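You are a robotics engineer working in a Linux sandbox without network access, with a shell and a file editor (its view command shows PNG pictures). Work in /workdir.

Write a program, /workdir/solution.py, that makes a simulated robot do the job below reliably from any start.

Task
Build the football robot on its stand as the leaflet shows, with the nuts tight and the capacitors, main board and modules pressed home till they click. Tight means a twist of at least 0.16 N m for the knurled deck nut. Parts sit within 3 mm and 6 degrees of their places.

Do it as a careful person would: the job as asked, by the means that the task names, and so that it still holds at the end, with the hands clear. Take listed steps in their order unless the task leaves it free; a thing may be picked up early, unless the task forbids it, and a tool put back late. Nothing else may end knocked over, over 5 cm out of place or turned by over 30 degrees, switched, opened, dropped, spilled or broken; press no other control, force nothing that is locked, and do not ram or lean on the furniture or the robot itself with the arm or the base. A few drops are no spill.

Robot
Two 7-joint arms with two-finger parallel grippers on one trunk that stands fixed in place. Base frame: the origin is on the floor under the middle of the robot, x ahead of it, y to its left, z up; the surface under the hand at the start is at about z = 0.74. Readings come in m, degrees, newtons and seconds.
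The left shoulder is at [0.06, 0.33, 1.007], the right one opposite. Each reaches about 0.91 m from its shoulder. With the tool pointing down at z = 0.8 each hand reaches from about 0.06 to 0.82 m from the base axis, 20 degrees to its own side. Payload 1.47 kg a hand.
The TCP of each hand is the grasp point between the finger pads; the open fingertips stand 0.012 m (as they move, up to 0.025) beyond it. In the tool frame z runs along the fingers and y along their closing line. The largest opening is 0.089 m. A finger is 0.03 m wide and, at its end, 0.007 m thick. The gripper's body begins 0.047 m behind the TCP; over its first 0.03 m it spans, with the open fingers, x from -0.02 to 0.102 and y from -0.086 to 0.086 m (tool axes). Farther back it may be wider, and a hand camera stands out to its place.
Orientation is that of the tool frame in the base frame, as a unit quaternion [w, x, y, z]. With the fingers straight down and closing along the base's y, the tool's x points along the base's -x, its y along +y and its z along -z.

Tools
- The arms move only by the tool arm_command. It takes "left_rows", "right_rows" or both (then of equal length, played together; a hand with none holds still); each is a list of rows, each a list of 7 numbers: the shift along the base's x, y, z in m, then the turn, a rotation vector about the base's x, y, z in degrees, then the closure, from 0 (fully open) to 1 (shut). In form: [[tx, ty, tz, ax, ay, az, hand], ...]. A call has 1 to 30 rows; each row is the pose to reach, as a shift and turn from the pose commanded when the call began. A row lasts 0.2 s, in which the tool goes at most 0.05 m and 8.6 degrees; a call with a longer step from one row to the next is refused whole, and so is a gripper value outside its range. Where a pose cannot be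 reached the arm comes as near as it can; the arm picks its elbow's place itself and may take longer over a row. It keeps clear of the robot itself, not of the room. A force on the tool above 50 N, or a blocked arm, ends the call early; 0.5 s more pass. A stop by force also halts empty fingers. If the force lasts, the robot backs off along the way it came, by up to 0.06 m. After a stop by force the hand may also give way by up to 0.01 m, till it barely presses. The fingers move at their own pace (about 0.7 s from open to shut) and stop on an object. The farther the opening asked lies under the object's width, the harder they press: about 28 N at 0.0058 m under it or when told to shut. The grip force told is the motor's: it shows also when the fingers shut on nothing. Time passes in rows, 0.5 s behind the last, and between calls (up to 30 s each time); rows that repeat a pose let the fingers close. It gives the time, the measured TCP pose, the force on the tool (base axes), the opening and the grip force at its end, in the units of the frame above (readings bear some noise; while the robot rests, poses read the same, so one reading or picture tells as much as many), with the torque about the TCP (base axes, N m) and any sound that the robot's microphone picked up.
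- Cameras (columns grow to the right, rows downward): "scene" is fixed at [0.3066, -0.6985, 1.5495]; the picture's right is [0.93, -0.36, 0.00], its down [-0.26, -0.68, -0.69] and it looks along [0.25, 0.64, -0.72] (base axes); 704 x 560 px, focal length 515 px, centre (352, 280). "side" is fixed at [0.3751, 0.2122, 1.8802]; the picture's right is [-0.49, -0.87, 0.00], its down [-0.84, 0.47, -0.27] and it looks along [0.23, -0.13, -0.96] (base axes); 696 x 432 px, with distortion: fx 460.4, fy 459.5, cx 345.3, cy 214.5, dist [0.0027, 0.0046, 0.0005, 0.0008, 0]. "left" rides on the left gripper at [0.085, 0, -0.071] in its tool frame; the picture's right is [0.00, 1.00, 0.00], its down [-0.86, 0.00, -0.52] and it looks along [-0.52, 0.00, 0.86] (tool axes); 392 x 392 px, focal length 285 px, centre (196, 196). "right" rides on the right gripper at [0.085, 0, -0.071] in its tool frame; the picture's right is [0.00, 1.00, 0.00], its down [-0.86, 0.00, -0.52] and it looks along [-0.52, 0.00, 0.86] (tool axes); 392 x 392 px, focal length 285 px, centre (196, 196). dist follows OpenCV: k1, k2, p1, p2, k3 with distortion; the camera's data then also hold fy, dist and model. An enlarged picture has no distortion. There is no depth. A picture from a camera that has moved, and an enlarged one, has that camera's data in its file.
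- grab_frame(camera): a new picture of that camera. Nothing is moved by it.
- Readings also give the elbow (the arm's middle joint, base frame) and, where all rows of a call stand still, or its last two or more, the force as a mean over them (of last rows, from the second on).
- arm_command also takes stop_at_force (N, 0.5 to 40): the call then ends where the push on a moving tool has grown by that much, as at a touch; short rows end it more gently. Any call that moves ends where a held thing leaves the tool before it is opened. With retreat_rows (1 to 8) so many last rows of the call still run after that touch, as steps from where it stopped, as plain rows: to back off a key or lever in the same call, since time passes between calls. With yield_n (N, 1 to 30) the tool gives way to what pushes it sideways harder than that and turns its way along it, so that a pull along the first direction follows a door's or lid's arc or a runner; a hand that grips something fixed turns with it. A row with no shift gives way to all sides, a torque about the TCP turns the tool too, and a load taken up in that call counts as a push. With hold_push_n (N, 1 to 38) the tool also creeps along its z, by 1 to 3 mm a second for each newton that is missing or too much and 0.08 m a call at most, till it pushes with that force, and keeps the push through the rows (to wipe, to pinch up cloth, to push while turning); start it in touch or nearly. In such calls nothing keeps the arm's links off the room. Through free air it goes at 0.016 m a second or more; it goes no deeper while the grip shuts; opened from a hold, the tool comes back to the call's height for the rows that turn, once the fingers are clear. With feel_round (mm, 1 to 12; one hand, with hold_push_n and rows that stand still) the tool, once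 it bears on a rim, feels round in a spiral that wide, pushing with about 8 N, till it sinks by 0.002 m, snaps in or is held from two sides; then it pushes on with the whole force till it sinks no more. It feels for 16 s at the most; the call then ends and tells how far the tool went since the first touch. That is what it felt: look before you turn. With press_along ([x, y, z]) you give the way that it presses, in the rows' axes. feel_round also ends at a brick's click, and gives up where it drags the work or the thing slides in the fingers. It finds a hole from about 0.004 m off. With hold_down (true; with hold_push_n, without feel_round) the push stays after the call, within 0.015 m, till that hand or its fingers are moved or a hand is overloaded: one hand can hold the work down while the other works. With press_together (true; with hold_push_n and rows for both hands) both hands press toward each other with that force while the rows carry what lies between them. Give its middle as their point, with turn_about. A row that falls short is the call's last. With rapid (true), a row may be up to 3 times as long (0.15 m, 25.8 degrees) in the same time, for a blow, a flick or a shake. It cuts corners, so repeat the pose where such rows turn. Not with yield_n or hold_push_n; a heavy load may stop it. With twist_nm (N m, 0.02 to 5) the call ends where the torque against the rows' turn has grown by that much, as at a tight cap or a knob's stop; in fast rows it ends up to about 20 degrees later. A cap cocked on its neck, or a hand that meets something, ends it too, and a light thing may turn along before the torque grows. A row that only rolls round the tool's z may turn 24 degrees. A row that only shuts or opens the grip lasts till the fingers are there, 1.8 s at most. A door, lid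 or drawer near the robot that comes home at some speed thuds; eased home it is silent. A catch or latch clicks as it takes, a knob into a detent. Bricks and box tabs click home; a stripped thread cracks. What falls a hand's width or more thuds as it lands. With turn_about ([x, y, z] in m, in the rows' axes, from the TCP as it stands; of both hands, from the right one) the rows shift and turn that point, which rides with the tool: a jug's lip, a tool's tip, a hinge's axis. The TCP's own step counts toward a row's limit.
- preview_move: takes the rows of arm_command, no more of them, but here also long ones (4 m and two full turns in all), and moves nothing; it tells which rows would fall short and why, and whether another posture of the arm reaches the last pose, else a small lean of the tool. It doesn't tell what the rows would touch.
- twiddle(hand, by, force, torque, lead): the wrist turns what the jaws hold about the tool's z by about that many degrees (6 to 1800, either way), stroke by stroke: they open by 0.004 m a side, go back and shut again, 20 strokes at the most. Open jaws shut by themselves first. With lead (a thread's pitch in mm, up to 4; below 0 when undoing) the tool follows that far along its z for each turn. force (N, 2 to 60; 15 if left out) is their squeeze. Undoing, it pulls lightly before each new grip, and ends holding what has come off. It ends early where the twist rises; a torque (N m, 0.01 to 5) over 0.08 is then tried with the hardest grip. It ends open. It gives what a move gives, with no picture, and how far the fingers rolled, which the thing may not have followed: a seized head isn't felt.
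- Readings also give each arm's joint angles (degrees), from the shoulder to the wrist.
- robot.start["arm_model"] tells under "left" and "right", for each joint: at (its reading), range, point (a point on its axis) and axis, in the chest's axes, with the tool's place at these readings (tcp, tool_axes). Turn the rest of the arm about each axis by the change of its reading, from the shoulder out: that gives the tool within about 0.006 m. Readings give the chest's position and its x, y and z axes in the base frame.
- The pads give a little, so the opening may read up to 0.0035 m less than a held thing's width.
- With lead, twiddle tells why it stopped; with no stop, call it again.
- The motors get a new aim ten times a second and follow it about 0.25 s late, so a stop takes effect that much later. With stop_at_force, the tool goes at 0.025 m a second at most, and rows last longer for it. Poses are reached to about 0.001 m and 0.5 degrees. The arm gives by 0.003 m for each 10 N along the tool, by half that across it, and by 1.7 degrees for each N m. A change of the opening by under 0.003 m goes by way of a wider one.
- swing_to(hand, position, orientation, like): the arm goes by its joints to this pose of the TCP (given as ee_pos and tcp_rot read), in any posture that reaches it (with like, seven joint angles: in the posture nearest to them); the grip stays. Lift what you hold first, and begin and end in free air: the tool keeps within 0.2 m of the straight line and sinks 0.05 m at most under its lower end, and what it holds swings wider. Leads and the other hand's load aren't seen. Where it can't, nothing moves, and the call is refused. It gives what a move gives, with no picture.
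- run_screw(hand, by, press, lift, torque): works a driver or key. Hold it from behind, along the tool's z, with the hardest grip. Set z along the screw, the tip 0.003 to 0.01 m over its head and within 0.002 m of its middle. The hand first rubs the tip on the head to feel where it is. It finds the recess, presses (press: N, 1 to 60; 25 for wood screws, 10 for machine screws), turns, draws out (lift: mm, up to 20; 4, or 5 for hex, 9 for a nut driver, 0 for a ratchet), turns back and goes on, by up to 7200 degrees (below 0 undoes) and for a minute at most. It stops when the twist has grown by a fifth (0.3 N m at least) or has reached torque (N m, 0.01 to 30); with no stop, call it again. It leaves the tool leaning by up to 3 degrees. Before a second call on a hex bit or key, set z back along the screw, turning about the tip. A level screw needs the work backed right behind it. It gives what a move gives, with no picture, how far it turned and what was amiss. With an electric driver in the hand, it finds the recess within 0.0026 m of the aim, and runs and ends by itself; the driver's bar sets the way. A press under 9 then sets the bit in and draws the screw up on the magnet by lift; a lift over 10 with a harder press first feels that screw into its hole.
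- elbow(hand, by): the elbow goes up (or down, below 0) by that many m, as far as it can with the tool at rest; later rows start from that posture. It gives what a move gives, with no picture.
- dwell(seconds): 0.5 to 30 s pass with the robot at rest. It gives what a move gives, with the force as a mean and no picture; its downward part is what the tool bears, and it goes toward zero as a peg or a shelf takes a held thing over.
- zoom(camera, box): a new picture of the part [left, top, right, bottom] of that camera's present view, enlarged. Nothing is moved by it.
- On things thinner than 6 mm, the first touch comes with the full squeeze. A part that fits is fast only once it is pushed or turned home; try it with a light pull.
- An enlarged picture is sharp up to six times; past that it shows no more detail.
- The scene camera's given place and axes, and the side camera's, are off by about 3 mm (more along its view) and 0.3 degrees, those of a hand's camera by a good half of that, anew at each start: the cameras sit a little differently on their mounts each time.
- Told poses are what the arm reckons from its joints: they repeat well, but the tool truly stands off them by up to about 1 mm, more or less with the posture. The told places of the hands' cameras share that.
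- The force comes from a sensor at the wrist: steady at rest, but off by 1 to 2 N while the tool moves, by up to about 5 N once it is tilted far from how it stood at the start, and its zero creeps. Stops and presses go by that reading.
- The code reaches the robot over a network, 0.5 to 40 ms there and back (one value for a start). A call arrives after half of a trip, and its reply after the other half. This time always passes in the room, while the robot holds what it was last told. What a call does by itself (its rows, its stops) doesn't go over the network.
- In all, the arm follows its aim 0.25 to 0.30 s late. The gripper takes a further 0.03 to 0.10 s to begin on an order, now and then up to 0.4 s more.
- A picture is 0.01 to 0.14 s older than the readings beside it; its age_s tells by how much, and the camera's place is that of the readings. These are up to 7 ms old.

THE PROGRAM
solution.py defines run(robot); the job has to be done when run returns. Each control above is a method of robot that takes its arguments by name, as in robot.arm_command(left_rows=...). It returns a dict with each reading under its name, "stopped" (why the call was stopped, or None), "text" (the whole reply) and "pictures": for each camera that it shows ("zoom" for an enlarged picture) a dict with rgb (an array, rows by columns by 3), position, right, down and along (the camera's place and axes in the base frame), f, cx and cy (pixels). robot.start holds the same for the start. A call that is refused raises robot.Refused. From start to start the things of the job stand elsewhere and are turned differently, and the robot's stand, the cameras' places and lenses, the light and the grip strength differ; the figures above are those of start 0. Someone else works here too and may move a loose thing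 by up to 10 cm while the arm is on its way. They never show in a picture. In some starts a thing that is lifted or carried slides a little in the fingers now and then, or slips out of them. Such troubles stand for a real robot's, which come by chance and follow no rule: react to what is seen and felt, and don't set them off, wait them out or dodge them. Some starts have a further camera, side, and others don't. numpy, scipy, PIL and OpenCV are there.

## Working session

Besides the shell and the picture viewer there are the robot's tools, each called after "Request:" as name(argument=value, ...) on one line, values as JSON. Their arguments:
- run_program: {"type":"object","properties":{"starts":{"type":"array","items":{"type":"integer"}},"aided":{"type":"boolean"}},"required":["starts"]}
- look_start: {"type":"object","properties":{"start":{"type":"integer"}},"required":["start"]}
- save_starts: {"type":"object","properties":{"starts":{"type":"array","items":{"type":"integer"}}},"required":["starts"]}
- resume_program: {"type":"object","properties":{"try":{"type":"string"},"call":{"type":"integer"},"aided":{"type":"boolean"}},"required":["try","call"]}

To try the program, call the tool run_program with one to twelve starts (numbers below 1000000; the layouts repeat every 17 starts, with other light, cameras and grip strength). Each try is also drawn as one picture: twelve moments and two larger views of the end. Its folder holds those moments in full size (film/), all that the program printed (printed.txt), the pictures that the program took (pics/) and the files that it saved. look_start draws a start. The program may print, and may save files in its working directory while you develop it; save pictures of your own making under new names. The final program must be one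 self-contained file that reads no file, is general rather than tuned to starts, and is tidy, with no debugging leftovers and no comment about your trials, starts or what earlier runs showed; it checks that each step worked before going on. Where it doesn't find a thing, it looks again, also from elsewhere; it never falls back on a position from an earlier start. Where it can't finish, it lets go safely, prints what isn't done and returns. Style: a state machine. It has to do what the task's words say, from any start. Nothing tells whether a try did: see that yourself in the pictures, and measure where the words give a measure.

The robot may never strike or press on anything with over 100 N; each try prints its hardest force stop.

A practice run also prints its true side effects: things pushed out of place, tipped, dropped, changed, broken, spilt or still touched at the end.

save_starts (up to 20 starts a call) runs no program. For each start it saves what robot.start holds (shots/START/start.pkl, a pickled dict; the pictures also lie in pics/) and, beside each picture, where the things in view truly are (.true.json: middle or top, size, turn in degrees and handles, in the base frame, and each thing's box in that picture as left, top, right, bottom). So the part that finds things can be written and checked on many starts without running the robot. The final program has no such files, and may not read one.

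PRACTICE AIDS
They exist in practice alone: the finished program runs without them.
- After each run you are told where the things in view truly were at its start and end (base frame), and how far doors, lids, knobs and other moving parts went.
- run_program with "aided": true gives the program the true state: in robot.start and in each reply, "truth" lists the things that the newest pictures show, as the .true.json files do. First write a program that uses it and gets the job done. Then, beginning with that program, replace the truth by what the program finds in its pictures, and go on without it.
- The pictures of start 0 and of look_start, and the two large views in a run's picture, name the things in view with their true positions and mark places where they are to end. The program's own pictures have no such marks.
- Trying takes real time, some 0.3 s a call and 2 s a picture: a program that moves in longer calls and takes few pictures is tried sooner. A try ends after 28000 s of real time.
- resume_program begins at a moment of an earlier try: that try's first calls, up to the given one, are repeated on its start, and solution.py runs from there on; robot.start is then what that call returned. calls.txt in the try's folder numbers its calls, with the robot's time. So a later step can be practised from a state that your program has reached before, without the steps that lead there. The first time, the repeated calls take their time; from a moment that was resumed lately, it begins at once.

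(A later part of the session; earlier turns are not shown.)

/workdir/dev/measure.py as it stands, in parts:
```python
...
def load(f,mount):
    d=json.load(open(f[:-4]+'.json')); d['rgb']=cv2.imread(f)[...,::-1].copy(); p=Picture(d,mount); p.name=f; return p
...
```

```bash
cd /workdir && cat src/30_vision.py; cat dev/data.py dev/base.py dev/truth.py dev/mont.py
```

```text
# ---------------------------------------------------------------- pictures and edge fitting

class Picture:
    """A hand camera's picture; its pose is the told one, corrected by what is known of the mount."""

    def __init__(self, data, mount, blockers=()):
        self.rgb, self.mount, self.blockers = data["rgb"], mount, list(blockers)
        self.f, self.centre = data["f"], np.array([data["cx"], data["cy"]]) - 0.5
        axes = Rotation.from_matrix(np.array([data["right"], data["down"], data["along"]]).T)
        self.told = pose(np.array(data["position"]) * 1000, axes.as_matrix())

    @property
    def pose(self):
        return self.told @ self.mount.error

    def smooth(self):
        return cv2.GaussianBlur(self.rgb.astype(np.float32), (0, 0), 0.8)

    def hues(self):
        return hue_maps(self.rgb, self.mount.white)

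    def cover(self, bodies):
        """Which pixels these placed shapes take up."""
        mask = np.zeros(self.rgb.shape[:2], np.uint8)
        for shape, T in bodies:
            for solid in shape.solids:
                pixels, depth = self.project(apply(T, solid.corners()))
                if depth.min() > 5:
                    cv2.fillConvexPoly(mask, cv2.convexHull(np.clip(pixels, -1e4, 1e4).round().astype(np.int32)), 1)
        return mask

    def project(self, points):
        """Pixels and depths of points in the base frame."""
        local = apply(inv(self.pose), points)
        depth = np.maximum(local[..., 2], 1.0)
        return self.centre + self.f * local[..., :2] / depth[..., None], depth

    def shows(self, pixels, margin=2):
        return ((pixels > margin) & (pixels < np.array(self.rgb.shape[1::-1]) - 1 - margin)).all(-1)

    def rays(self, pixels):
        flat = (np.asarray(pixels, float) - self.centre) / self.f
        return unit(np.concatenate([flat, np.ones_like(flat[..., :1])], -1)) @ self.pose[:3, :3].T


class Mount:
    """How a hand camera sits off its told place, and how it renders the table's colour."""

    def __init__(self):
        self.error = np.eye(4)
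        self.white = np.array([210.0, 185.0, 150.0])


def first_hit(bodies, eye, rays):
    """Distance, paint and solid (of the first body only, else -1) where rays meet placed shapes."""
    far, paint, solid = np.full(len(rays), np.inf), np.full(len(rays), -1), np.full(len(rays), -1)
    for k, (shape, T) in enumerate(bodies):
        to_middle = apply(T, shape.middle) - eye
        near = np.flatnonzero(np.linalg.norm(np.cross(rays, to_middle), axis=1) < shape.radius)
        if len(near):
            hit, which = shape.cast(apply(inv(T), eye), rays[near] @ T[:3, :3])
            closer = hit < far[near] - 0.01
            near, which = near[closer], which[closer]
            far[near], paint[near], solid[near] = hit[closer], shape.paints[which], -1 if k else which
    return far, paint, solid


class Outline:
    """The edges of a placed shape that one picture should show, and the contrast across them."""

    def __init__(self, picture, shape, T, others=()):
        self.picture, self.shape = picture, shape
        rows, owner = shape.edges
        self.index = np.flatnonzero(picture.shows(picture.project(apply(T, rows[:, :3]))[0], 4))
        points, out, facing = self.locate(T)
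        self.index, points, out = self.index[facing > 0], points[facing > 0], out[facing > 0]
        facing, eye = facing[facing > 0], picture.pose[:3, 3]
        bodies = [(shape, T), *others, *picture.blockers]
        far = np.linalg.norm(points - eye, axis=1)
        _, inner, solid = first_hit(bodies, eye, unit(points - 0.35 * out - eye))
        behind, outer, _ = first_hit(bodies, eye, unit(points + 0.5 * out - eye))
        keep = (solid == owner[self.index]) & (behind > far - 1.5) & (outer != PAINT_NAMES.index("finger"))
        keep &= (inner != outer) | (facing == 2) | (behind > far + 3)
        self.index, inner, outer = self.index[keep], inner[keep], outer[keep]
        contrast = PAINT_RGB[outer] - PAINT_RGB[inner]
        self.signed = np.linalg.norm(contrast, axis=1) > 45
        self.signed &= ~(SHINY[inner] & ~VIVID[outer]) & ~(SHINY[outer] & ~VIVID[inner])
        self.contrast = unit(contrast)
        self.weight = np.where(inner == outer, 0.3, np.where(self.signed, 1.0, 0.6))

    def locate(self, T):
        """Edge points, outward directions across the view, and how many of their two faces show."""
        rows = self.shape.edges[0][self.index]
        centre, tangent, n1, n2 = rows[:, :3], rows[:, 3:6], rows[:, 6:9], rows[:, 9:12]
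        view = unit(apply(inv(T), self.picture.pose[:3, 3]) - centre)
        out = np.cross(tangent, view)
        sideways = np.linalg.norm(out, axis=1) > 0.25
        out = unit(out) * np.where(np.sum(out * (n1 + n2), 1) < 0, -1, 1)[:, None]
        facing = (np.sum(n1 * view, 1) > 0.03).astype(int) + (np.sum(n2 * view, 1) > 0.03) + ~n1.any(1)
        points = centre + rows[:, 12:] * np.where(facing[:, None] == 2, unit(n1 + n2), out)
        return apply(T, points), out @ T[:3, :3].T, facing * sideways

    def profiles(self, T, reach):
        """Edge points, their directions, offsets along those, and the edge strength (0 to 1) at each."""
        points, out, _ = self.locate(T)
        pixels, depth = self.picture.project(points)
        across = self.picture.project(points + out)[0] - pixels
        self.grain = np.median(depth) / self.picture.f
        grain = max(self.grain, reach / 22)
        count = int(np.ceil(max(reach, 2.5 * grain) / grain * 1.5))
        offsets = np.arange(-count - 2, count + 3) * grain / 1.5
        along = unit(across[:, ::-1] * [1, -1]) * 0.3 * self.shape.step * np.linalg.norm(across, axis=1)[:, None]
        lines = pixels[:, None] + offsets[:, None] * across[:, None]
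        colours = sum(cv2.remap(self.picture.smooth, (lines + k * along[:, None]).astype(np.float32), None,
                                cv2.INTER_LINEAR, borderMode=cv2.BORDER_REPLICATE) for k in (-1, 0, 1)) / 3
        change = colours[:, 3:-1] - colours[:, 1:-3] + 0.5 * (colours[:, 4:] - colours[:, :-4])
        strength = np.where(self.signed[:, None], np.maximum(np.sum(change * self.contrast[:, None], 2), 0),
                            np.linalg.norm(change, axis=2))
        strength = np.maximum(strength - 6, 0)
        return points, out, offsets[2:-2], strength / (strength + 25)

    def match(self, T, reach):
        """Edge points, their directions, how far off the picture's edges lie, and a weight for each."""
        points, out, offsets, strength = self.profiles(T, reach)
        left, mid, right = strength[:, :-2], strength[:, 1:-1], strength[:, 2:]
        worth = mid * ((mid > left) & (mid >= right)) / (1 + (1.5 * offsets[1:-1] / offsets[-1]) ** 2)
        pick = np.arange(len(points)), worth.argmax(1)
        fine = 0.5 * (left - right)[pick] / np.minimum((left - 2 * mid + right)[pick], -1e-6)
        found = offsets[1:-1][pick[1]] + np.clip(fine, -0.5, 0.5) * (offsets[1] - offsets[0])
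        return points, out, found, self.weight * mid[pick] * (worth[pick] > 0)


def outlines(pictures, shape, T, others):
    found = [Outline(picture, shape, T, others) for picture in pictures]
    return [o for o in found if len(o.index) >= 4]


def levers(points, out, T):
    """How each edge point moves along its direction under a nudge of T."""
    return np.c_[out, np.radians(np.cross(points - T[:3, 3], out))]


def best_step(tables, prior, sigma, rng):
    """The nudge that lays most edge points on edges, sought at random over the spread sigma."""
    step, width = np.zeros(6), np.array(sigma, float)
    total = sum(weight.sum() for *_, weight in tables)
    for count in (1500, 400, 300):
        steps = step + np.r_[[np.zeros(6)], rng.normal(size=(count, 6)) * width]
        worth = -0.004 * total * np.sum(((steps + prior) / sigma) ** 2, 1)
        for lever, offsets, strength, weight in tables:
            column = ((steps @ lever.T - offsets[0]) / (offsets[1] - offsets[0])).round().astype(int)
            worth += strength[np.arange(len(lever)), np.clip(column, 0, len(offsets) - 1)] @ weight
        step, width = steps[worth.argmax()], width * 0.35
    return step


def refine(shape, T, pictures, sigma, others=(), axes=np.eye(4), capture=True):
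    """Fit a placed shape to the edges in pictures.

    sigma: how far T may be off, as three shifts and three turns about the shape's middle in the given axes.
    Returns the pose and the share of its edges that the pictures bear out.
    """
    sigma, rng = np.array(sigma, float), np.random.default_rng(0)
    start = pivot = pose(apply(T, shape.middle), axes[:3, :3])
    to_shape, into_axes = inv(pivot) @ T, np.kron(np.eye(2), axes[:3, :3])
    wide = np.clip(2 * max(sigma[:3].max(), np.radians(sigma[3:].max()) * shape.radius * 0.7), 1.5, 7)
    seen = outlines(pictures, shape, T, others)
    if seen and capture:
        tables = []
        for outline in seen:
            points, out, offsets, strength = outline.profiles(T, wide)
            strength = ndimage.gaussian_filter1d(strength, max(wide / 12 / (offsets[1] - offsets[0]), 0.3))
            strength[:, [0, -1]] = 0
            few = slice(None, None, 1 + len(points) // 400)
            tables.append((levers(points, out, pivot)[few] @ into_axes, offsets, strength[few], outline.weight[few]))
        pivot = nudge(pivot, into_axes @ best_step(tables, 0, sigma, rng))
    for turn_number, reach in enumerate((wide / 3, wide / 4, wide / 6, 0.8, 0.7, 0.7)):
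        reach, T = max(reach, 0.7), pivot @ to_shape
        if turn_number in (0, 3):
            seen = outlines(pictures, shape, T, others)
        normal, pull = np.diag(sigma ** -2), -(offset(pivot, start) @ into_axes) / sigma ** 2
        for outline in seen:
            points, out, found, weight = outline.match(T, reach)
            weight = weight * (1 + (found / max(0.35 * reach, outline.grain)) ** 2) ** -2 / (0.4 + outline.grain) ** 2
            lever = levers(points, out, pivot) @ into_axes
            normal, pull = normal + lever.T @ (lever * weight[:, None]), pull + lever.T @ (weight * found)
        pivot = nudge(pivot, into_axes @ np.linalg.solve(normal, pull))
    return pivot @ to_shape, support(seen, pivot @ to_shape)


def support(seen, T):
    """The share of outlines that lies on edges of the pictures."""
    borne = expected = 0.0
    for outline in seen:
        _, _, found, weight = outline.match(T, 0.7)
        borne += weight @ (np.abs(found) < 0.3 + outline.grain)
        expected += outline.weight.sum()
    return borne / (expected + 3)


# ---------------------------------------------------------------- search by colour

def sphere_points(count):
    z = spread(-1, 1, 2 / count)
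    a = np.arange(len(z)) * np.pi * (3 - np.sqrt(5))
    return np.c_[np.sqrt(1 - z * z) * np.cos(a), np.sqrt(1 - z * z) * np.sin(a), z]


VIEW_DIRECTIONS = sphere_points(150)
SIDES = np.array([Z, -Z, X, -X, Y, -Y])


@functools.lru_cache(None)
def looks(shape):
    """Blurred hue patterns of a shape from every direction: per level of detail the blur, points and hues."""
    size, pitch = 60, shape.radius / 25
    grid = np.stack(np.meshgrid(*[(np.arange(size) - size / 2 + 0.5) * pitch] * 2), -1).reshape(-1, 2)
    levels = {4: [], 2: []}
    for direction in VIEW_DIRECTIONS:
        origins = shape.middle + apply(swing(Z, direction), np.c_[grid, np.full(len(grid), 2 * shape.radius)])
        far, solid = shape.cast(origins, -direction[None].repeat(len(grid), 0))
        hit = np.isfinite(far).reshape(size, size)
        gap, nearest = ndimage.distance_transform_edt(~hit, return_indices=True)
        depth = np.where(hit, far.reshape(size, size), 2 * shape.radius)[tuple(nearest)]
        points = (origins - depth.reshape(-1, 1) * direction).reshape(size, size, 3)
        hues = PAINT_HUES[shape.paints[solid]].reshape(size, size, -1) * hit[..., None]
        for stride, rows in levels.items():
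            keep = np.zeros_like(hit)
            keep[stride // 2::stride, stride // 2::stride] = True
            keep &= gap <= 1.5 * stride
            rows.append(np.c_[points[keep], cv2.GaussianBlur(hues, (0, 0), 0.6 * stride)[keep], keep[keep]])
    padded = {stride: np.array([np.pad(r, ((0, max(map(len, rows)) - len(r)), (0, 0))) for r in rows], np.float32)
              for stride, rows in levels.items()}
    return [(0.6 * stride * pitch, rows) for stride, rows in padded.items()]


class Evidence:
    """The hue maps of some pictures, less what is already accounted for."""

    def __init__(self, pictures, known=()):
        self.pictures = list(pictures)
        self.maps = [np.dstack([p.hues, 1 - p.cover(p.blockers)]).astype(np.float32) for p in pictures]
        self.account_for(known)

    def account_for(self, bodies):
        for picture, maps in zip(self.pictures, self.maps):
            maps[picture.cover(bodies) > 0] *= np.r_[np.zeros(len(HUES)), 0.35].astype(np.float32)
        self.blurred = {}

    def read(self, k, pixels, blur):
        """Hues and their worth at pixels of one picture, blurred by that many pixels."""
        level = int(round(2 * np.log2(max(blur, 0.7))))
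        if (k, level) not in self.blurred:
            shrink = max(1, int(2 ** (level / 2) / 1.5))
            small = cv2.resize(self.maps[k], None, fx=1 / shrink, fy=1 / shrink, interpolation=cv2.INTER_AREA)
            small = cv2.GaussianBlur(small, (0, 0), 2 ** (level / 2) / shrink)
            self.blurred[k, level] = shrink, np.pad(small, ((1, 1), (1, 1), (0, 0)))
        shrink, small = self.blurred[k, level]
        cells = np.clip((pixels + 0.5) / shrink + 1, 0, np.array(small.shape[1::-1]) - 1).astype(np.int32)
        return small[cells[..., 1], cells[..., 0]]

    def peaks(self, shape, area, heights, count):
        """Places within area (x0, x1, y0, y1) where the shape's main hue stands out."""
        rows = looks(shape)[0][1]
        hue = (rows[..., 3:-1].sum((0, 1)) * np.r_[0.3, np.ones(len(HUES) - 1)]).argmax()
        step = np.clip(shape.radius / 4, 4, 12)
        grid = np.stack(np.meshgrid(np.arange(*area[:2], step), np.arange(*area[2:], step), heights, indexing="ij"), -1)
        total, weight = np.zeros(grid.shape[:3]), np.zeros(grid.shape[:3])
        for k, picture in enumerate(self.pictures):
            pixels, depth = picture.project(grid)
            values = self.read(k, pixels, 0.35 * shape.radius * picture.f / np.median(depth))
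            total, weight = total + np.sqrt(values[..., hue]), weight + picture.shows(pixels)
        worth = total / (weight + 0.3) - 0.0007 * (grid[..., 2] - heights[0])
        flat = worth.max(2)
        tops = np.argwhere((flat == ndimage.maximum_filter(flat, 2 * int(0.6 * shape.radius / step) + 1)) & (flat > 0.12))
        tops = sorted(map(tuple, tops), key=lambda cell: -flat[cell])[:count]
        return [grid[cell][worth[cell].argmax()] for cell in tops]

    def rate(self, shape, places, turns, level):
        """For many poses (middle, rotation): how much hue each explains, and how alike model and pictures are."""
        blur, rows = looks(shape)[level]
        used = np.flatnonzero(rows[..., 3:-1].any((0, 1)))
        cross, own, other = np.zeros((3, len(places)))
        for k, picture in enumerate(self.pictures):
            centre, depth = picture.project(np.median(places, 0))
            if not picture.shows(centre, -shape.radius * picture.f / depth):
                continue
            eye = picture.pose
            view = rows[(np.einsum("hij,hi->hj", turns, eye[:3, 3] - places) @ VIEW_DIRECTIONS.T).argmax(1)]
            into = (eye[:3, :3].T @ turns).astype(np.float32)
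            local = (view[..., :3] - shape.middle.astype(np.float32)) @ into.transpose(0, 2, 1)
            local += apply(inv(eye), places)[:, None].astype(np.float32)
            pixels = local[..., :2] * (picture.f / np.maximum(local[..., 2:], 1)) + picture.centre.astype(np.float32)
            values = self.read(k, pixels, blur * picture.f / depth)
            model, seen = view[..., 3 + used], values[..., used]
            cross += np.einsum("hnc,hnc->h", model, seen)
            own += np.einsum("hnc,hnc,hn->h", model, model, values[..., -1])
            other += np.einsum("hnc,hnc,hn->h", seen, seen, view[..., -1])
        return 2 * cross - own, 2 * cross / (own + other + 0.5)

    def search(self, shape, place, width, sides, wobble, rng, lift=True):
        """The likeliest distinct poses of a shape near a place, with the likeness of each.

        sides: the shape's axes that may point up; wobble: how many degrees it may lean beyond that.
        """
        count = 260 * len(sides) * (3 if wobble else 1)
        bases = np.array([swing(side, Z)[:3, :3] if side[2] > -1 else turn(X, 180)[:3, :3] for side in sides])
        turns = Rotation.from_euler("z", rng.uniform(0, 7, (count, 1))).as_matrix() @ bases[np.arange(count) % len(sides)]
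        places = np.tile(np.array(place, float), (count, 1))
        arms = shape.corners - shape.middle
        resting = rng.random(count) < (0.6 if lift else 1)
        spin = 0.0
        for level, keep in ((0, 40), (0, 24), (0, 16), (1, 10), (1, 8), (1, 6)):
            leans = rng.normal(size=(len(places), 3)) * [wobble, wobble, spin]
            turns = Rotation.from_rotvec(leans, degrees=True).as_matrix() @ turns
            places = places + rng.normal(size=places.shape) * width
            floor = TABLE - (turns[:, 2] @ arms.T).min(1)
            places[:, 2] = np.where(resting, floor, np.maximum(places[:, 2], floor))
            gain, likeness = self.rate(shape, places, turns, level)
            worth = gain + likeness * np.abs(gain).max() * 0.7
            worth -= 0.04 * np.abs(worth).max() * ~resting
            chosen = []
            for k in np.argsort(-worth)[:12 * keep]:
                twins = [j for j in chosen if np.trace(turns[k].T @ turns[j]) > 2.75]
                if len(chosen) < keep and len(twins) < (1 if level else 2):
                    chosen.append(k)
            found = [(pose(places[k], turns[k]) @ shift(*-shape.middle), likeness[k]) for k in chosen]
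            if likeness[chosen].max() < 0.25 + 0.1 * level:
                return []
            again = np.repeat(chosen, 40 if level else 20)
            places, turns, resting = places[again], turns[again], resting[again]
            width, wobble, spin = width * 0.6, wobble * 0.65, spin * 0.6 if spin else 10.0
        return found


import sys,glob,json,pickle,os,time; sys.path.insert(0,'/workdir/dev')
from mont import mont
for f in sorted(glob.glob('/workdir/src/[0-3]*.py')): exec(compile(open(f).read(),f,'exec'))
src=open('/workdir/dev/measure.py').read(); exec(src[src.index('def load'):])
np.set_printoptions(precision=2,suppress=True,linewidth=170)
SH={'drive unit':DRIVE,'kicker solenoid':SOLENOID,'dribbler head':DRIBBLER,'spacer sleeve':SLEEVE,'deck plate':DECK,'battery pack':BATTERY,'kicker capacitor':CAPACITOR,'knurled deck nut':NUT,'main board':BOARD}
def survey_pics(run):
    fs=sorted(glob.glob(f'/workdir/runs/{run}/pics/*zoom.png'))[:16]; MR,ML=Mount(),Mount()
    return [load(f,MR if k<8 else ML) for k,f in enumerate(fs)]
def true_pose(t):
    sh=SH[t['name']]; R=turn(Z,t['yaw'])
    if t['name']=='drive unit' and t['tilt']>90: R=turn(Z,t['yaw']+180)@turn(Y,-t['tilt'])
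    elif t['name']=='drive unit': R=R@turn(Y,-t['tilt'])
    return shift(*np.array(t['centre'])*1000)@R@shift(*-sh.middle)
import numpy as np, cv2
from scipy.spatial.transform import Rotation as Rot
DOWN = np.diag([-1.0, 1.0, -1.0])
def rz(a): return Rot.from_euler('z', a, degrees=True).as_matrix()
def ry(a): return Rot.from_euler('y', a, degrees=True).as_matrix()
def rx(a): return Rot.from_euler('x', a, degrees=True).as_matrix()
def q2m(q): return Rot.from_quat([q[1], q[2], q[3], q[0]]).as_matrix()
def m2q(m):
    q = Rot.from_matrix(m).as_quat(); return [float(q[3]), float(q[0]), float(q[1]), float(q[2])]
class Dev:
    def __init__(s, robot):
        s.r = robot; s.last = robot.start; s.grip = {'left': 0., 'right': 0.}
    def pose(s, h):
        return np.array(s.last[h + '_ee_pos']), q2m(s.last[h + '_tcp_rot'])
    def go(s, h, p=None, R=None, g=None, step=0.04, turn=8, hold=0, **kw):
        p0, R0 = s.pose(h)
        p = p0 if p is None else np.array(p, float); R = R0 if R is None else R
        if g is not None: s.grip[h] = g
        d = p - p0; w = Rot.from_matrix(R @ R0.T).as_rotvec(degrees=True)
        n = max(1, int(np.ceil(max(np.linalg.norm(d) / step, np.linalg.norm(w) / turn))))
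        k = 0
        while k < n:
            m = min(n - k, 30 - hold)
            rows = [[*map(float, d * (i + 1) / n), *map(float, w * (i + 1) / n), s.grip[h]] for i in range(m)]
            k += m
            if k == n: rows += [rows[-1]] * hold
            s.last = s.r.arm_command(**{h + '_rows': rows}, **kw)
            if s.last['stopped']: print('STOP', s.last['stopped']); break
        return s.last
    def zoom(s, cam, box): return s.r.zoom(camera=cam, box=[int(round(b)) for b in box])['pictures']['zoom']
    def grab(s, cam): return s.r.grab_frame(camera=cam)['pictures'][cam]
def project(c, P):
    d = np.asarray(P, float) - c['position']
    z = d @ c['along']
    return np.stack([c['cx'] + c['f'] * (d @ c['right']) / z, c['cy'] + c['f'] * (d @ c['down']) / z], -1)
def ray(c, u, v):
    d = np.array(c['along']) + (u - c['cx']) / c['f'] * np.array(c['right']) + (v - c['cy']) / c['f'] * np.array(c['down'])
    return d / np.linalg.norm(d)
def tri(obs):
    A = np.zeros((3, 3)); b = np.zeros(3)
    for c, u, v in obs:
        d = ray(c, u, v); M = np.eye(3) - np.outer(d, d); A += M; b += M @ np.array(c['position'])
    return np.linalg.solve(A, b)
CAM_P = np.array([0.085, 0, -0.071]); CAM_A = np.array([-0.5152, 0, 0.8571])
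def orient(yaw, pitch=0., roll=0.):
    """pitch>0: tool z swings toward the camera side (camera looks more straight down)"""
    return rz(yaw) @ ry(pitch) @ rx(roll) @ DOWN
class Dev2(Dev):
    def __init__(s, robot):
        super().__init__(robot)
        s.ang = {}
        for h in ('left', 'right'):
            R = s.pose(h)[1] @ DOWN
            y, p, r = Rot.from_matrix(R).as_euler('ZYX', degrees=True)
            s.ang[h] = np.array([y, p, r])
            if h == 'right' and s.last['right_joint angles'][6] > 100 and abs(y) < 30: s.ang[h][0] -= 360
    def to(s, h, p=None, ang=None, g=None, step=0.045, turn=8, hold=0, **kw):
        p0, R0 = s.pose(h); a0 = s.ang[h]
        p = p0 if p is None else np.array(p, float); a = a0 if ang is None else np.array(list(ang) + [0] * (3 - len(ang)), float)
        if g is not None: s.grip[h] = g
        n = max(1, int(np.ceil(max(np.linalg.norm(p - p0) / step, np.linalg.norm(a - a0) / turn * 1.1))))
        P = [p0 + (p - p0) * (i + 1) / n for i in range(n)] + [p] * hold
        Rs = [orient(*(a0 + (a - a0) * (i + 1) / n)) for i in range(n)] + [orient(*a)] * hold
        pc, Rc = p0, R0
        for k in range(0, len(P), 22):
            rows = [[*map(float, q - pc), *map(float, Rot.from_matrix(R @ Rc.T).as_rotvec(degrees=True)), s.grip[h]] for q, R in zip(P[k:k + 22], Rs[k:k + 22])]
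            s.last = s.r.arm_command(**{h + '_rows': rows}, **kw)
            pc, Rc = P[k:k + 22][-1], Rs[k:k + 22][-1]
            if s.last['stopped']: print('STOP', s.last['stopped']); break
        s.ang[h] = a
        pe, Re = s.pose(h)
        e = np.linalg.norm(pe - p), np.degrees(Rot.from_matrix(Re @ orient(*a).T).magnitude())
        if e[0] > 0.004 or e[1] > 2: print('short', h, np.round(p, 3), a, np.round(e, 3), s.last[h + '_joint angles'])
        return s.last
    def look(s, h, P, yaw, pitch, dist, size, off=0.0):
        R = orient(yaw, pitch); P = np.array(P, float)
        view = R @ (ry(off) @ CAM_A)
        s.to(h, P - dist * view - R @ CAM_P, (yaw, pitch), hold=2)
        p, R = s.pose(h)
        c = dict(position=p + R @ CAM_P, right=R[:, 1], down=R @ np.array([-0.8571, 0, -0.5152]), along=R @ CAM_A, f=285.1, cx=196, cy=196)
        u, v = project(c, P); r = max(33, 285.1 * size / 2 / dist)
        u = np.clip(u, r, 392 - r); v = np.clip(v, r, 392 - r)
        return s.zoom(h, [u - r, v - r, u + r, v + r])
import json,glob
def things(i):
    out=[]
    for f in sorted(glob.glob(f'/workdir/shots/{i}/pics/*.true.json')):
        for t in json.load(open(f))['things']:
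            if not any(o['name']==t['name'] and o['centre']==t['centre'] for o in out): out.append(t)
    return out
import sys, cv2, numpy as np
def mont(files, cols, out, size=None, label=True):
    ims=[cv2.imread(f) if isinstance(f,str) else f for f in files]
    if size: ims=[cv2.resize(i,(size,int(i.shape[0]*size/i.shape[1])),interpolation=cv2.INTER_AREA if size<i.shape[1] else cv2.INTER_CUBIC) for i in ims]
    h=max(i.shape[0] for i in ims); w=max(i.shape[1] for i in ims)
    rows=(len(ims)+cols-1)//cols
    M=np.zeros((rows*h,cols*w,3),np.uint8)
    for k,i in enumerate(ims):
        i=i.copy()
        if label and isinstance(files[k],str): cv2.putText(i,files[k].split('/')[-1][:-4],(3,12),0,0.4,(0,255,255),1)
        M[k//cols*h:k//cols*h+i.shape[0],k%cols*w:k%cols*w+i.shape[1]]=i
    cv2.imwrite(out,M)
if __name__=='__main__':
    mont(sys.argv[3:], int(sys.argv[1]), '/tmp/m.png', int(sys.argv[2]) or None)
```

```bash
cd /workdir && cat dev/measure.py; cat solution.py | sed -n '/^def run/,$p'; ls runs/007_start0 runs/007_start0/pics; python -c "
import json
print(json.dumps(json.load(open('runs/007_start0/truth.json')))[:1500])"
```

```text
import sys,glob,json,pickle,os; sys.path.insert(0,'/workdir/dev')
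from mont import mont
for f in ('10_geometry','15_paints','30_vision'): exec(open(f'/workdir/src/{f}.py').read())
def load(f,mount):
    d=json.load(open(f[:-4]+'.json')); d['rgb']=cv2.imread(f)[...,::-1].copy(); p=Picture(d,mount); p.name=f; return p
def draw(p,bodies,others=(),scale=1,reach=None):
    im=cv2.resize(p.rgb[...,::-1],None,fx=scale,fy=scale,interpolation=cv2.INTER_CUBIC)
    for k,(shape,T) in enumerate(bodies):
        o=Outline(p,shape,T,list(others)+bodies[:k]+bodies[k+1:])
        if not len(o.index): continue
        uv=(p.project(o.locate(T)[0])[0]+.5)*scale-.5
        for q,s,w in zip(uv,o.signed,o.weight):
            cv2.circle(im,tuple(int(round(x*8)) for x in q),7,(0,255,0) if s else (255,0,255) if w>.5 else (255,255,0),-1,cv2.LINE_AA,3)
    return im
def bundle(items,mounts,reaches,freecam=True,freeshape=True,picsig=0.3):
    """items: dict(build, par, free, T, sig(6), pics)"""
    pics=list({id(p):p for it in items for p in it['pics']}.values())
    for p in pics:
        if not hasattr(p,'told0'): p.told0=p.told.copy()
    for it in items: it.setdefault('T0',it['T'].copy()); it.setdefault('par0',dict(it['par']))
    for reach in reaches:
        n=6*len(mounts)+3*len(pics); cols=[]
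        for it in items: cols.append(n); n+=6+(len(it['free']) if freeshape else 0)
        H=np.zeros((n,n)); g=np.zeros(n)
        for it,c0 in zip(items,cols):
            shape=Shape(it['build'](**it['par']),it.get('step',1.5)); T=it['T']; alt=[]
            if freeshape: alt=[Shape(it['build'](**{**it['par'],k:it['par'][k]+1e-4}),it.get('step',1.5)) for k in it['free']]
            res=[]
            for o in outlines(it['pics'],shape,T,()):
                pts,out,s,w=o.match(T,reach); w=w/(1+(s/(reach*.35))**2)**2/0.3**2; res.append(s[w>1])
                J=np.zeros((len(s),n)); J[:,c0:c0+6]=levers(pts,out,T)
                P=o.picture.pose; L=levers(pts,out,P); m=mounts.index(o.picture.mount)
                J[:,6*m:6*m+3]=-L[:,:3]@P[:3,:3]; J[:,6*m+3:6*m+6]=-L[:,3:]@P[:3,:3]
                k=6*len(mounts)+3*[id(p) for p in pics].index(id(o.picture)); J[:,k:k+3]=-out
                for k,a in enumerate(alt):
                    if len(a.edges[0])!=len(shape.edges[0]): continue
                    o.shape=a; J[:,c0+6+k]=np.clip(np.sum((o.locate(T)[0]-pts)*out,1)/1e-4,-5,5)
                H+=J.T@(J*w[:,None]); g+=J.T@(w*s)
            it['rms']=np.sqrt(np.mean(np.concatenate(res)**2)) if res else -1
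            pr=1/np.array(it['sig'],float)**2; H[range(c0,c0+6),range(c0,c0+6)]+=pr; g[c0:c0+6]-=pr*offset(T,it['T0'])
            for k,a in enumerate(alt):
                nm=it['free'][k]; H[c0+6+k,c0+6+k]+=2; g[c0+6+k]-=.1*(it['par'][nm]-it['par0'][nm])
        for m,M in enumerate(mounts):
            pr=1/np.array([1.5]*3+[.17]*3)**2*(20 if freecam else 1e8); H[range(6*m,6*m+6),range(6*m,6*m+6)]+=pr
            if freecam: g[6*m:6*m+6]-=pr*offset(M.error,np.eye(4))
        for k,p in enumerate(pics):
            c=6*len(mounts)+3*k; pr=20/picsig**2; H[range(c,c+3),range(c,c+3)]+=pr; g[c:c+3]-=pr*(p.told[:3,3]-p.told0[:3,3])
        d=np.linalg.solve(H,g)
        for m,M in enumerate(mounts): M.error=M.error@nudge(np.eye(4),d[6*m:6*m+6])
        for k,p in enumerate(pics): c=6*len(mounts)+3*k; p.told[:3,3]+=d[c:c+3]
        for it,c0 in zip(items,cols):
            it['T']=nudge(it['T'],d[c0:c0+6])
            if freeshape:
                for k,nm in enumerate(it['free']): it['par'][nm]+=d[c0+6+k]
def report(it):
    T=it['T']; print(it['name'],'rms %.2f'%it['rms'],np.round(T[:3,3],1),np.round(Rotation.from_matrix(T[:3,:3]).as_euler('ZYX',degrees=True),1),' '.join(f'{k}={it["par"][k]:.2f}' for k in it['free']))
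def tri(obs):
    A=np.zeros((3,3));b=np.zeros(3)
    for p,u,v in obs:
        d=p.rays([u,v]);M=np.eye(3)-np.outer(d,d);A+=M;b+=M@p.pose[:3,3]
    return np.linalg.solve(A,b)
def onz(p,u,v,z):
    d=p.rays([u,v]); e=p.pose[:3,3]; return e+d*(z-e[2])/d[2]
def rect(p,T,xs,ys,res,grid=True):
    gx=np.arange(xs[0],xs[1],res); gy=np.arange(ys[1],ys[0],-res)
    P=np.stack([*np.meshgrid(gx,gy),np.zeros((len(gy),len(gx)))],-1)
    im=cv2.remap(p.rgb,p.project(apply(T,P))[0].astype(np.float32),None,cv2.INTER_CUBIC)[...,::-1].copy()
    if grid:
        for x in range(int(np.ceil(xs[0]/10))*10,xs[1],10):
            for y in range(int(np.ceil(ys[0]/10))*10,ys[1],10):
                cv2.drawMarker(im,(int(round((x-xs[0])/res)),int(round((ys[1]-y)/res))),(0,255,0),0,5)
            cv2.putText(im,str(x),(int((x-xs[0])/res)-8,10),0,.33,(0,255,255))
        for y in range(int(np.ceil(ys[0]/10))*10,ys[1],10): cv2.putText(im,str(y),(0,int((ys[1]-y)/res)+3),0,.33,(0,255,255))
    return im
def run(robot):
    d = Dev2(robot); tr=[]
    def keep(r):
        for t in r.get('truth',[]):
            if not any(o['name']==t['name'] and o['centre']==t['centre'] for o in tr): tr.append(t)
    d.to('left', [0.3,0.5,1.1], (90,0))
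    for h,s in (('right',-1),('left',1)):
        for y in (0.575,0.41,0.245,0.08):
            R=orient(90*s,20); r=d.to(h,np.array([0.57,y*s,1.2])-R@CAM_P,(90*s,20),hold=1)
            keep(robot.zoom(camera=h,box=[0,0,236,236])); keep(robot.zoom(camera=h,box=[156,0,392,236]))
        if h=='right':
            keep(robot.start); P=np.array([0.55,-0.1,0.95]); 
            d.to(h,P,(-90,0))
            if robot.start['right_ee_pos'][0]==0.4403:
              for st in [0,0.0002,0.0002,0.0002,0.0005,-0.0005,-0.0002,-0.0002,0.001,-0.001,0.003,0,0]:
                r=robot.arm_command(right_rows=[[st,0,0,0,0,0,0]]*2); print(st,np.round((np.array(r['right_ee_pos'])-P)*1000,1),r['right_tcp_rot'],r['right_wrist_force'],r['time'])
              print({k:v for k,v in robot.preview_move(right_rows=[[0.1,0,0,0,0,0,0]]).items() if k!='truth'})
            d.to(h,[0.3,-0.5,1.1],(-90,0))
    json.dump(tr,open('truth.json','w'))
runs/007_start0:
calls.txt
film
film.png
pics
printed.txt
solution.py
truth.json

runs/007_start0/pics:
000_left.json
000_left.png
000_right.json
000_right.png
000_scene.json
000_scene.png
000_side.json
000_side.png
004_zoom.json
004_zoom.png
005_zoom.json
005_zoom.png
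007_zoom.json
007_zoom.png
008_zoom.json
008_zoom.png
010_zoom.json
010_zoom.png
011_zoom.json
011_zoom.png
013_zoom.json
013_zoom.png
014_zoom.json
014_zoom.png
036_zoom.json
036_zoom.png
037_zoom.json
037_zoom.png
039_zoom.json
039_zoom.png
040_zoom.json
040_zoom.png
042_zoom.json
042_zoom.png
043_zoom.json
043_zoom.png
045_zoom.json
045_zoom.png
046_zoom.json
046_zoom.png
[{"name": "drive unit", "centre": [0.79, 0.404, 0.759], "size": [0.04, 0.057, 0.064], "yaw": 60.0, "tilt": 95, "foot_top_z": [0.736, 0.782]}, {"name": "drive unit", "centre": [0.433, 0.415, 0.759], "size": [0.04, 0.057, 0.064], "yaw": 88.0, "tilt": 95, "foot_top_z": [0.736, 0.782]}, {"name": "drive unit", "centre": [0.508, 0.041, 0.768], "size": [0.04, 0.057, 0.064], "yaw": 179.0, "tilt": 13, "foot_top_z": [0.733, 0.804]}, {"name": "drive unit", "centre": [0.411, 0.253, 0.759], "size": [0.04, 0.057, 0.064], "yaw": 127.0, "tilt": 95, "foot_top_z": [0.736, 0.782]}, {"name": "kicker solenoid", "centre": [0.459, -0.076, 0.754], "size": [0.034, 0.071, 0.028], "yaw": -147.0, "tilt": 0, "foot_top_z": [0.74, 0.768]}, {"name": "dribbler head", "centre": [0.546, -0.32, 0.767], "size": [0.076, 0.016, 0.054], "yaw": 32.0, "tilt": 0, "foot_top_z": [0.74, 0.794]}, {"name": "spacer sleeve", "centre": [0.759, -0.188, 0.778], "size": [0.013, 0.013, 0.058], "yaw": -88.0, "tilt": 0, "foot_top_z": [0.749, 0.807]}, {"name": "spacer sleeve", "centre": [0.76, -0.242, 0.778], "size": [0.013, 0.013, 0.058], "yaw": -88.0, "tilt": 0, "foot_top_z": [0.749, 0.807]}, {"name": "spacer sleeve", "centre": [0.762, -0.297, 0.778], "size": [0.013, 0.013, 0.058], "yaw": -88.0, "tilt": 0, "foot_top_z": [0.749, 0.807]}, {"name": "deck plate", "centre": [0.654, 0.169, 0.747], "size": [0.175, 0.157, 0.015], "yaw": -101.0, "tilt": 0, "foot_top_z":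 [0.74, 0.755]}, {"name": "battery pack", "centre": [0.671, -0.446, 0.7
```

View /workdir/start0/pics/000_scene.png

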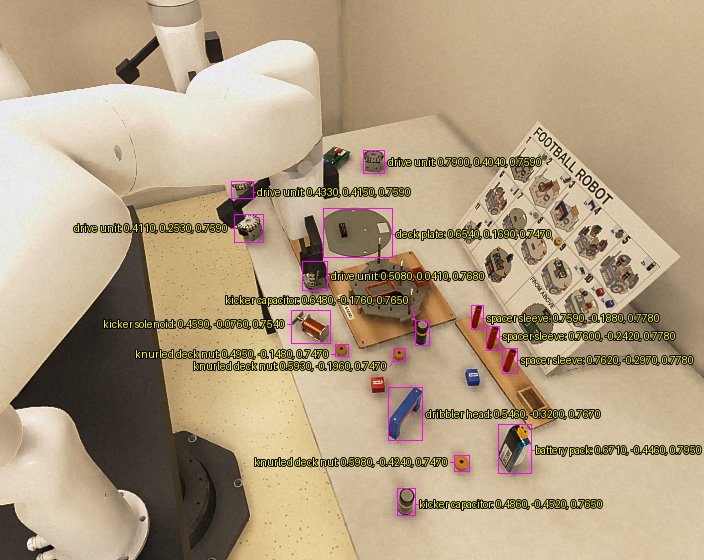

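```bash
cd /workdir && python dev/mont.py 4 392 $(ls runs/007_start0/pics/*zoom.png | head -16)
```

```text
(no output)
```

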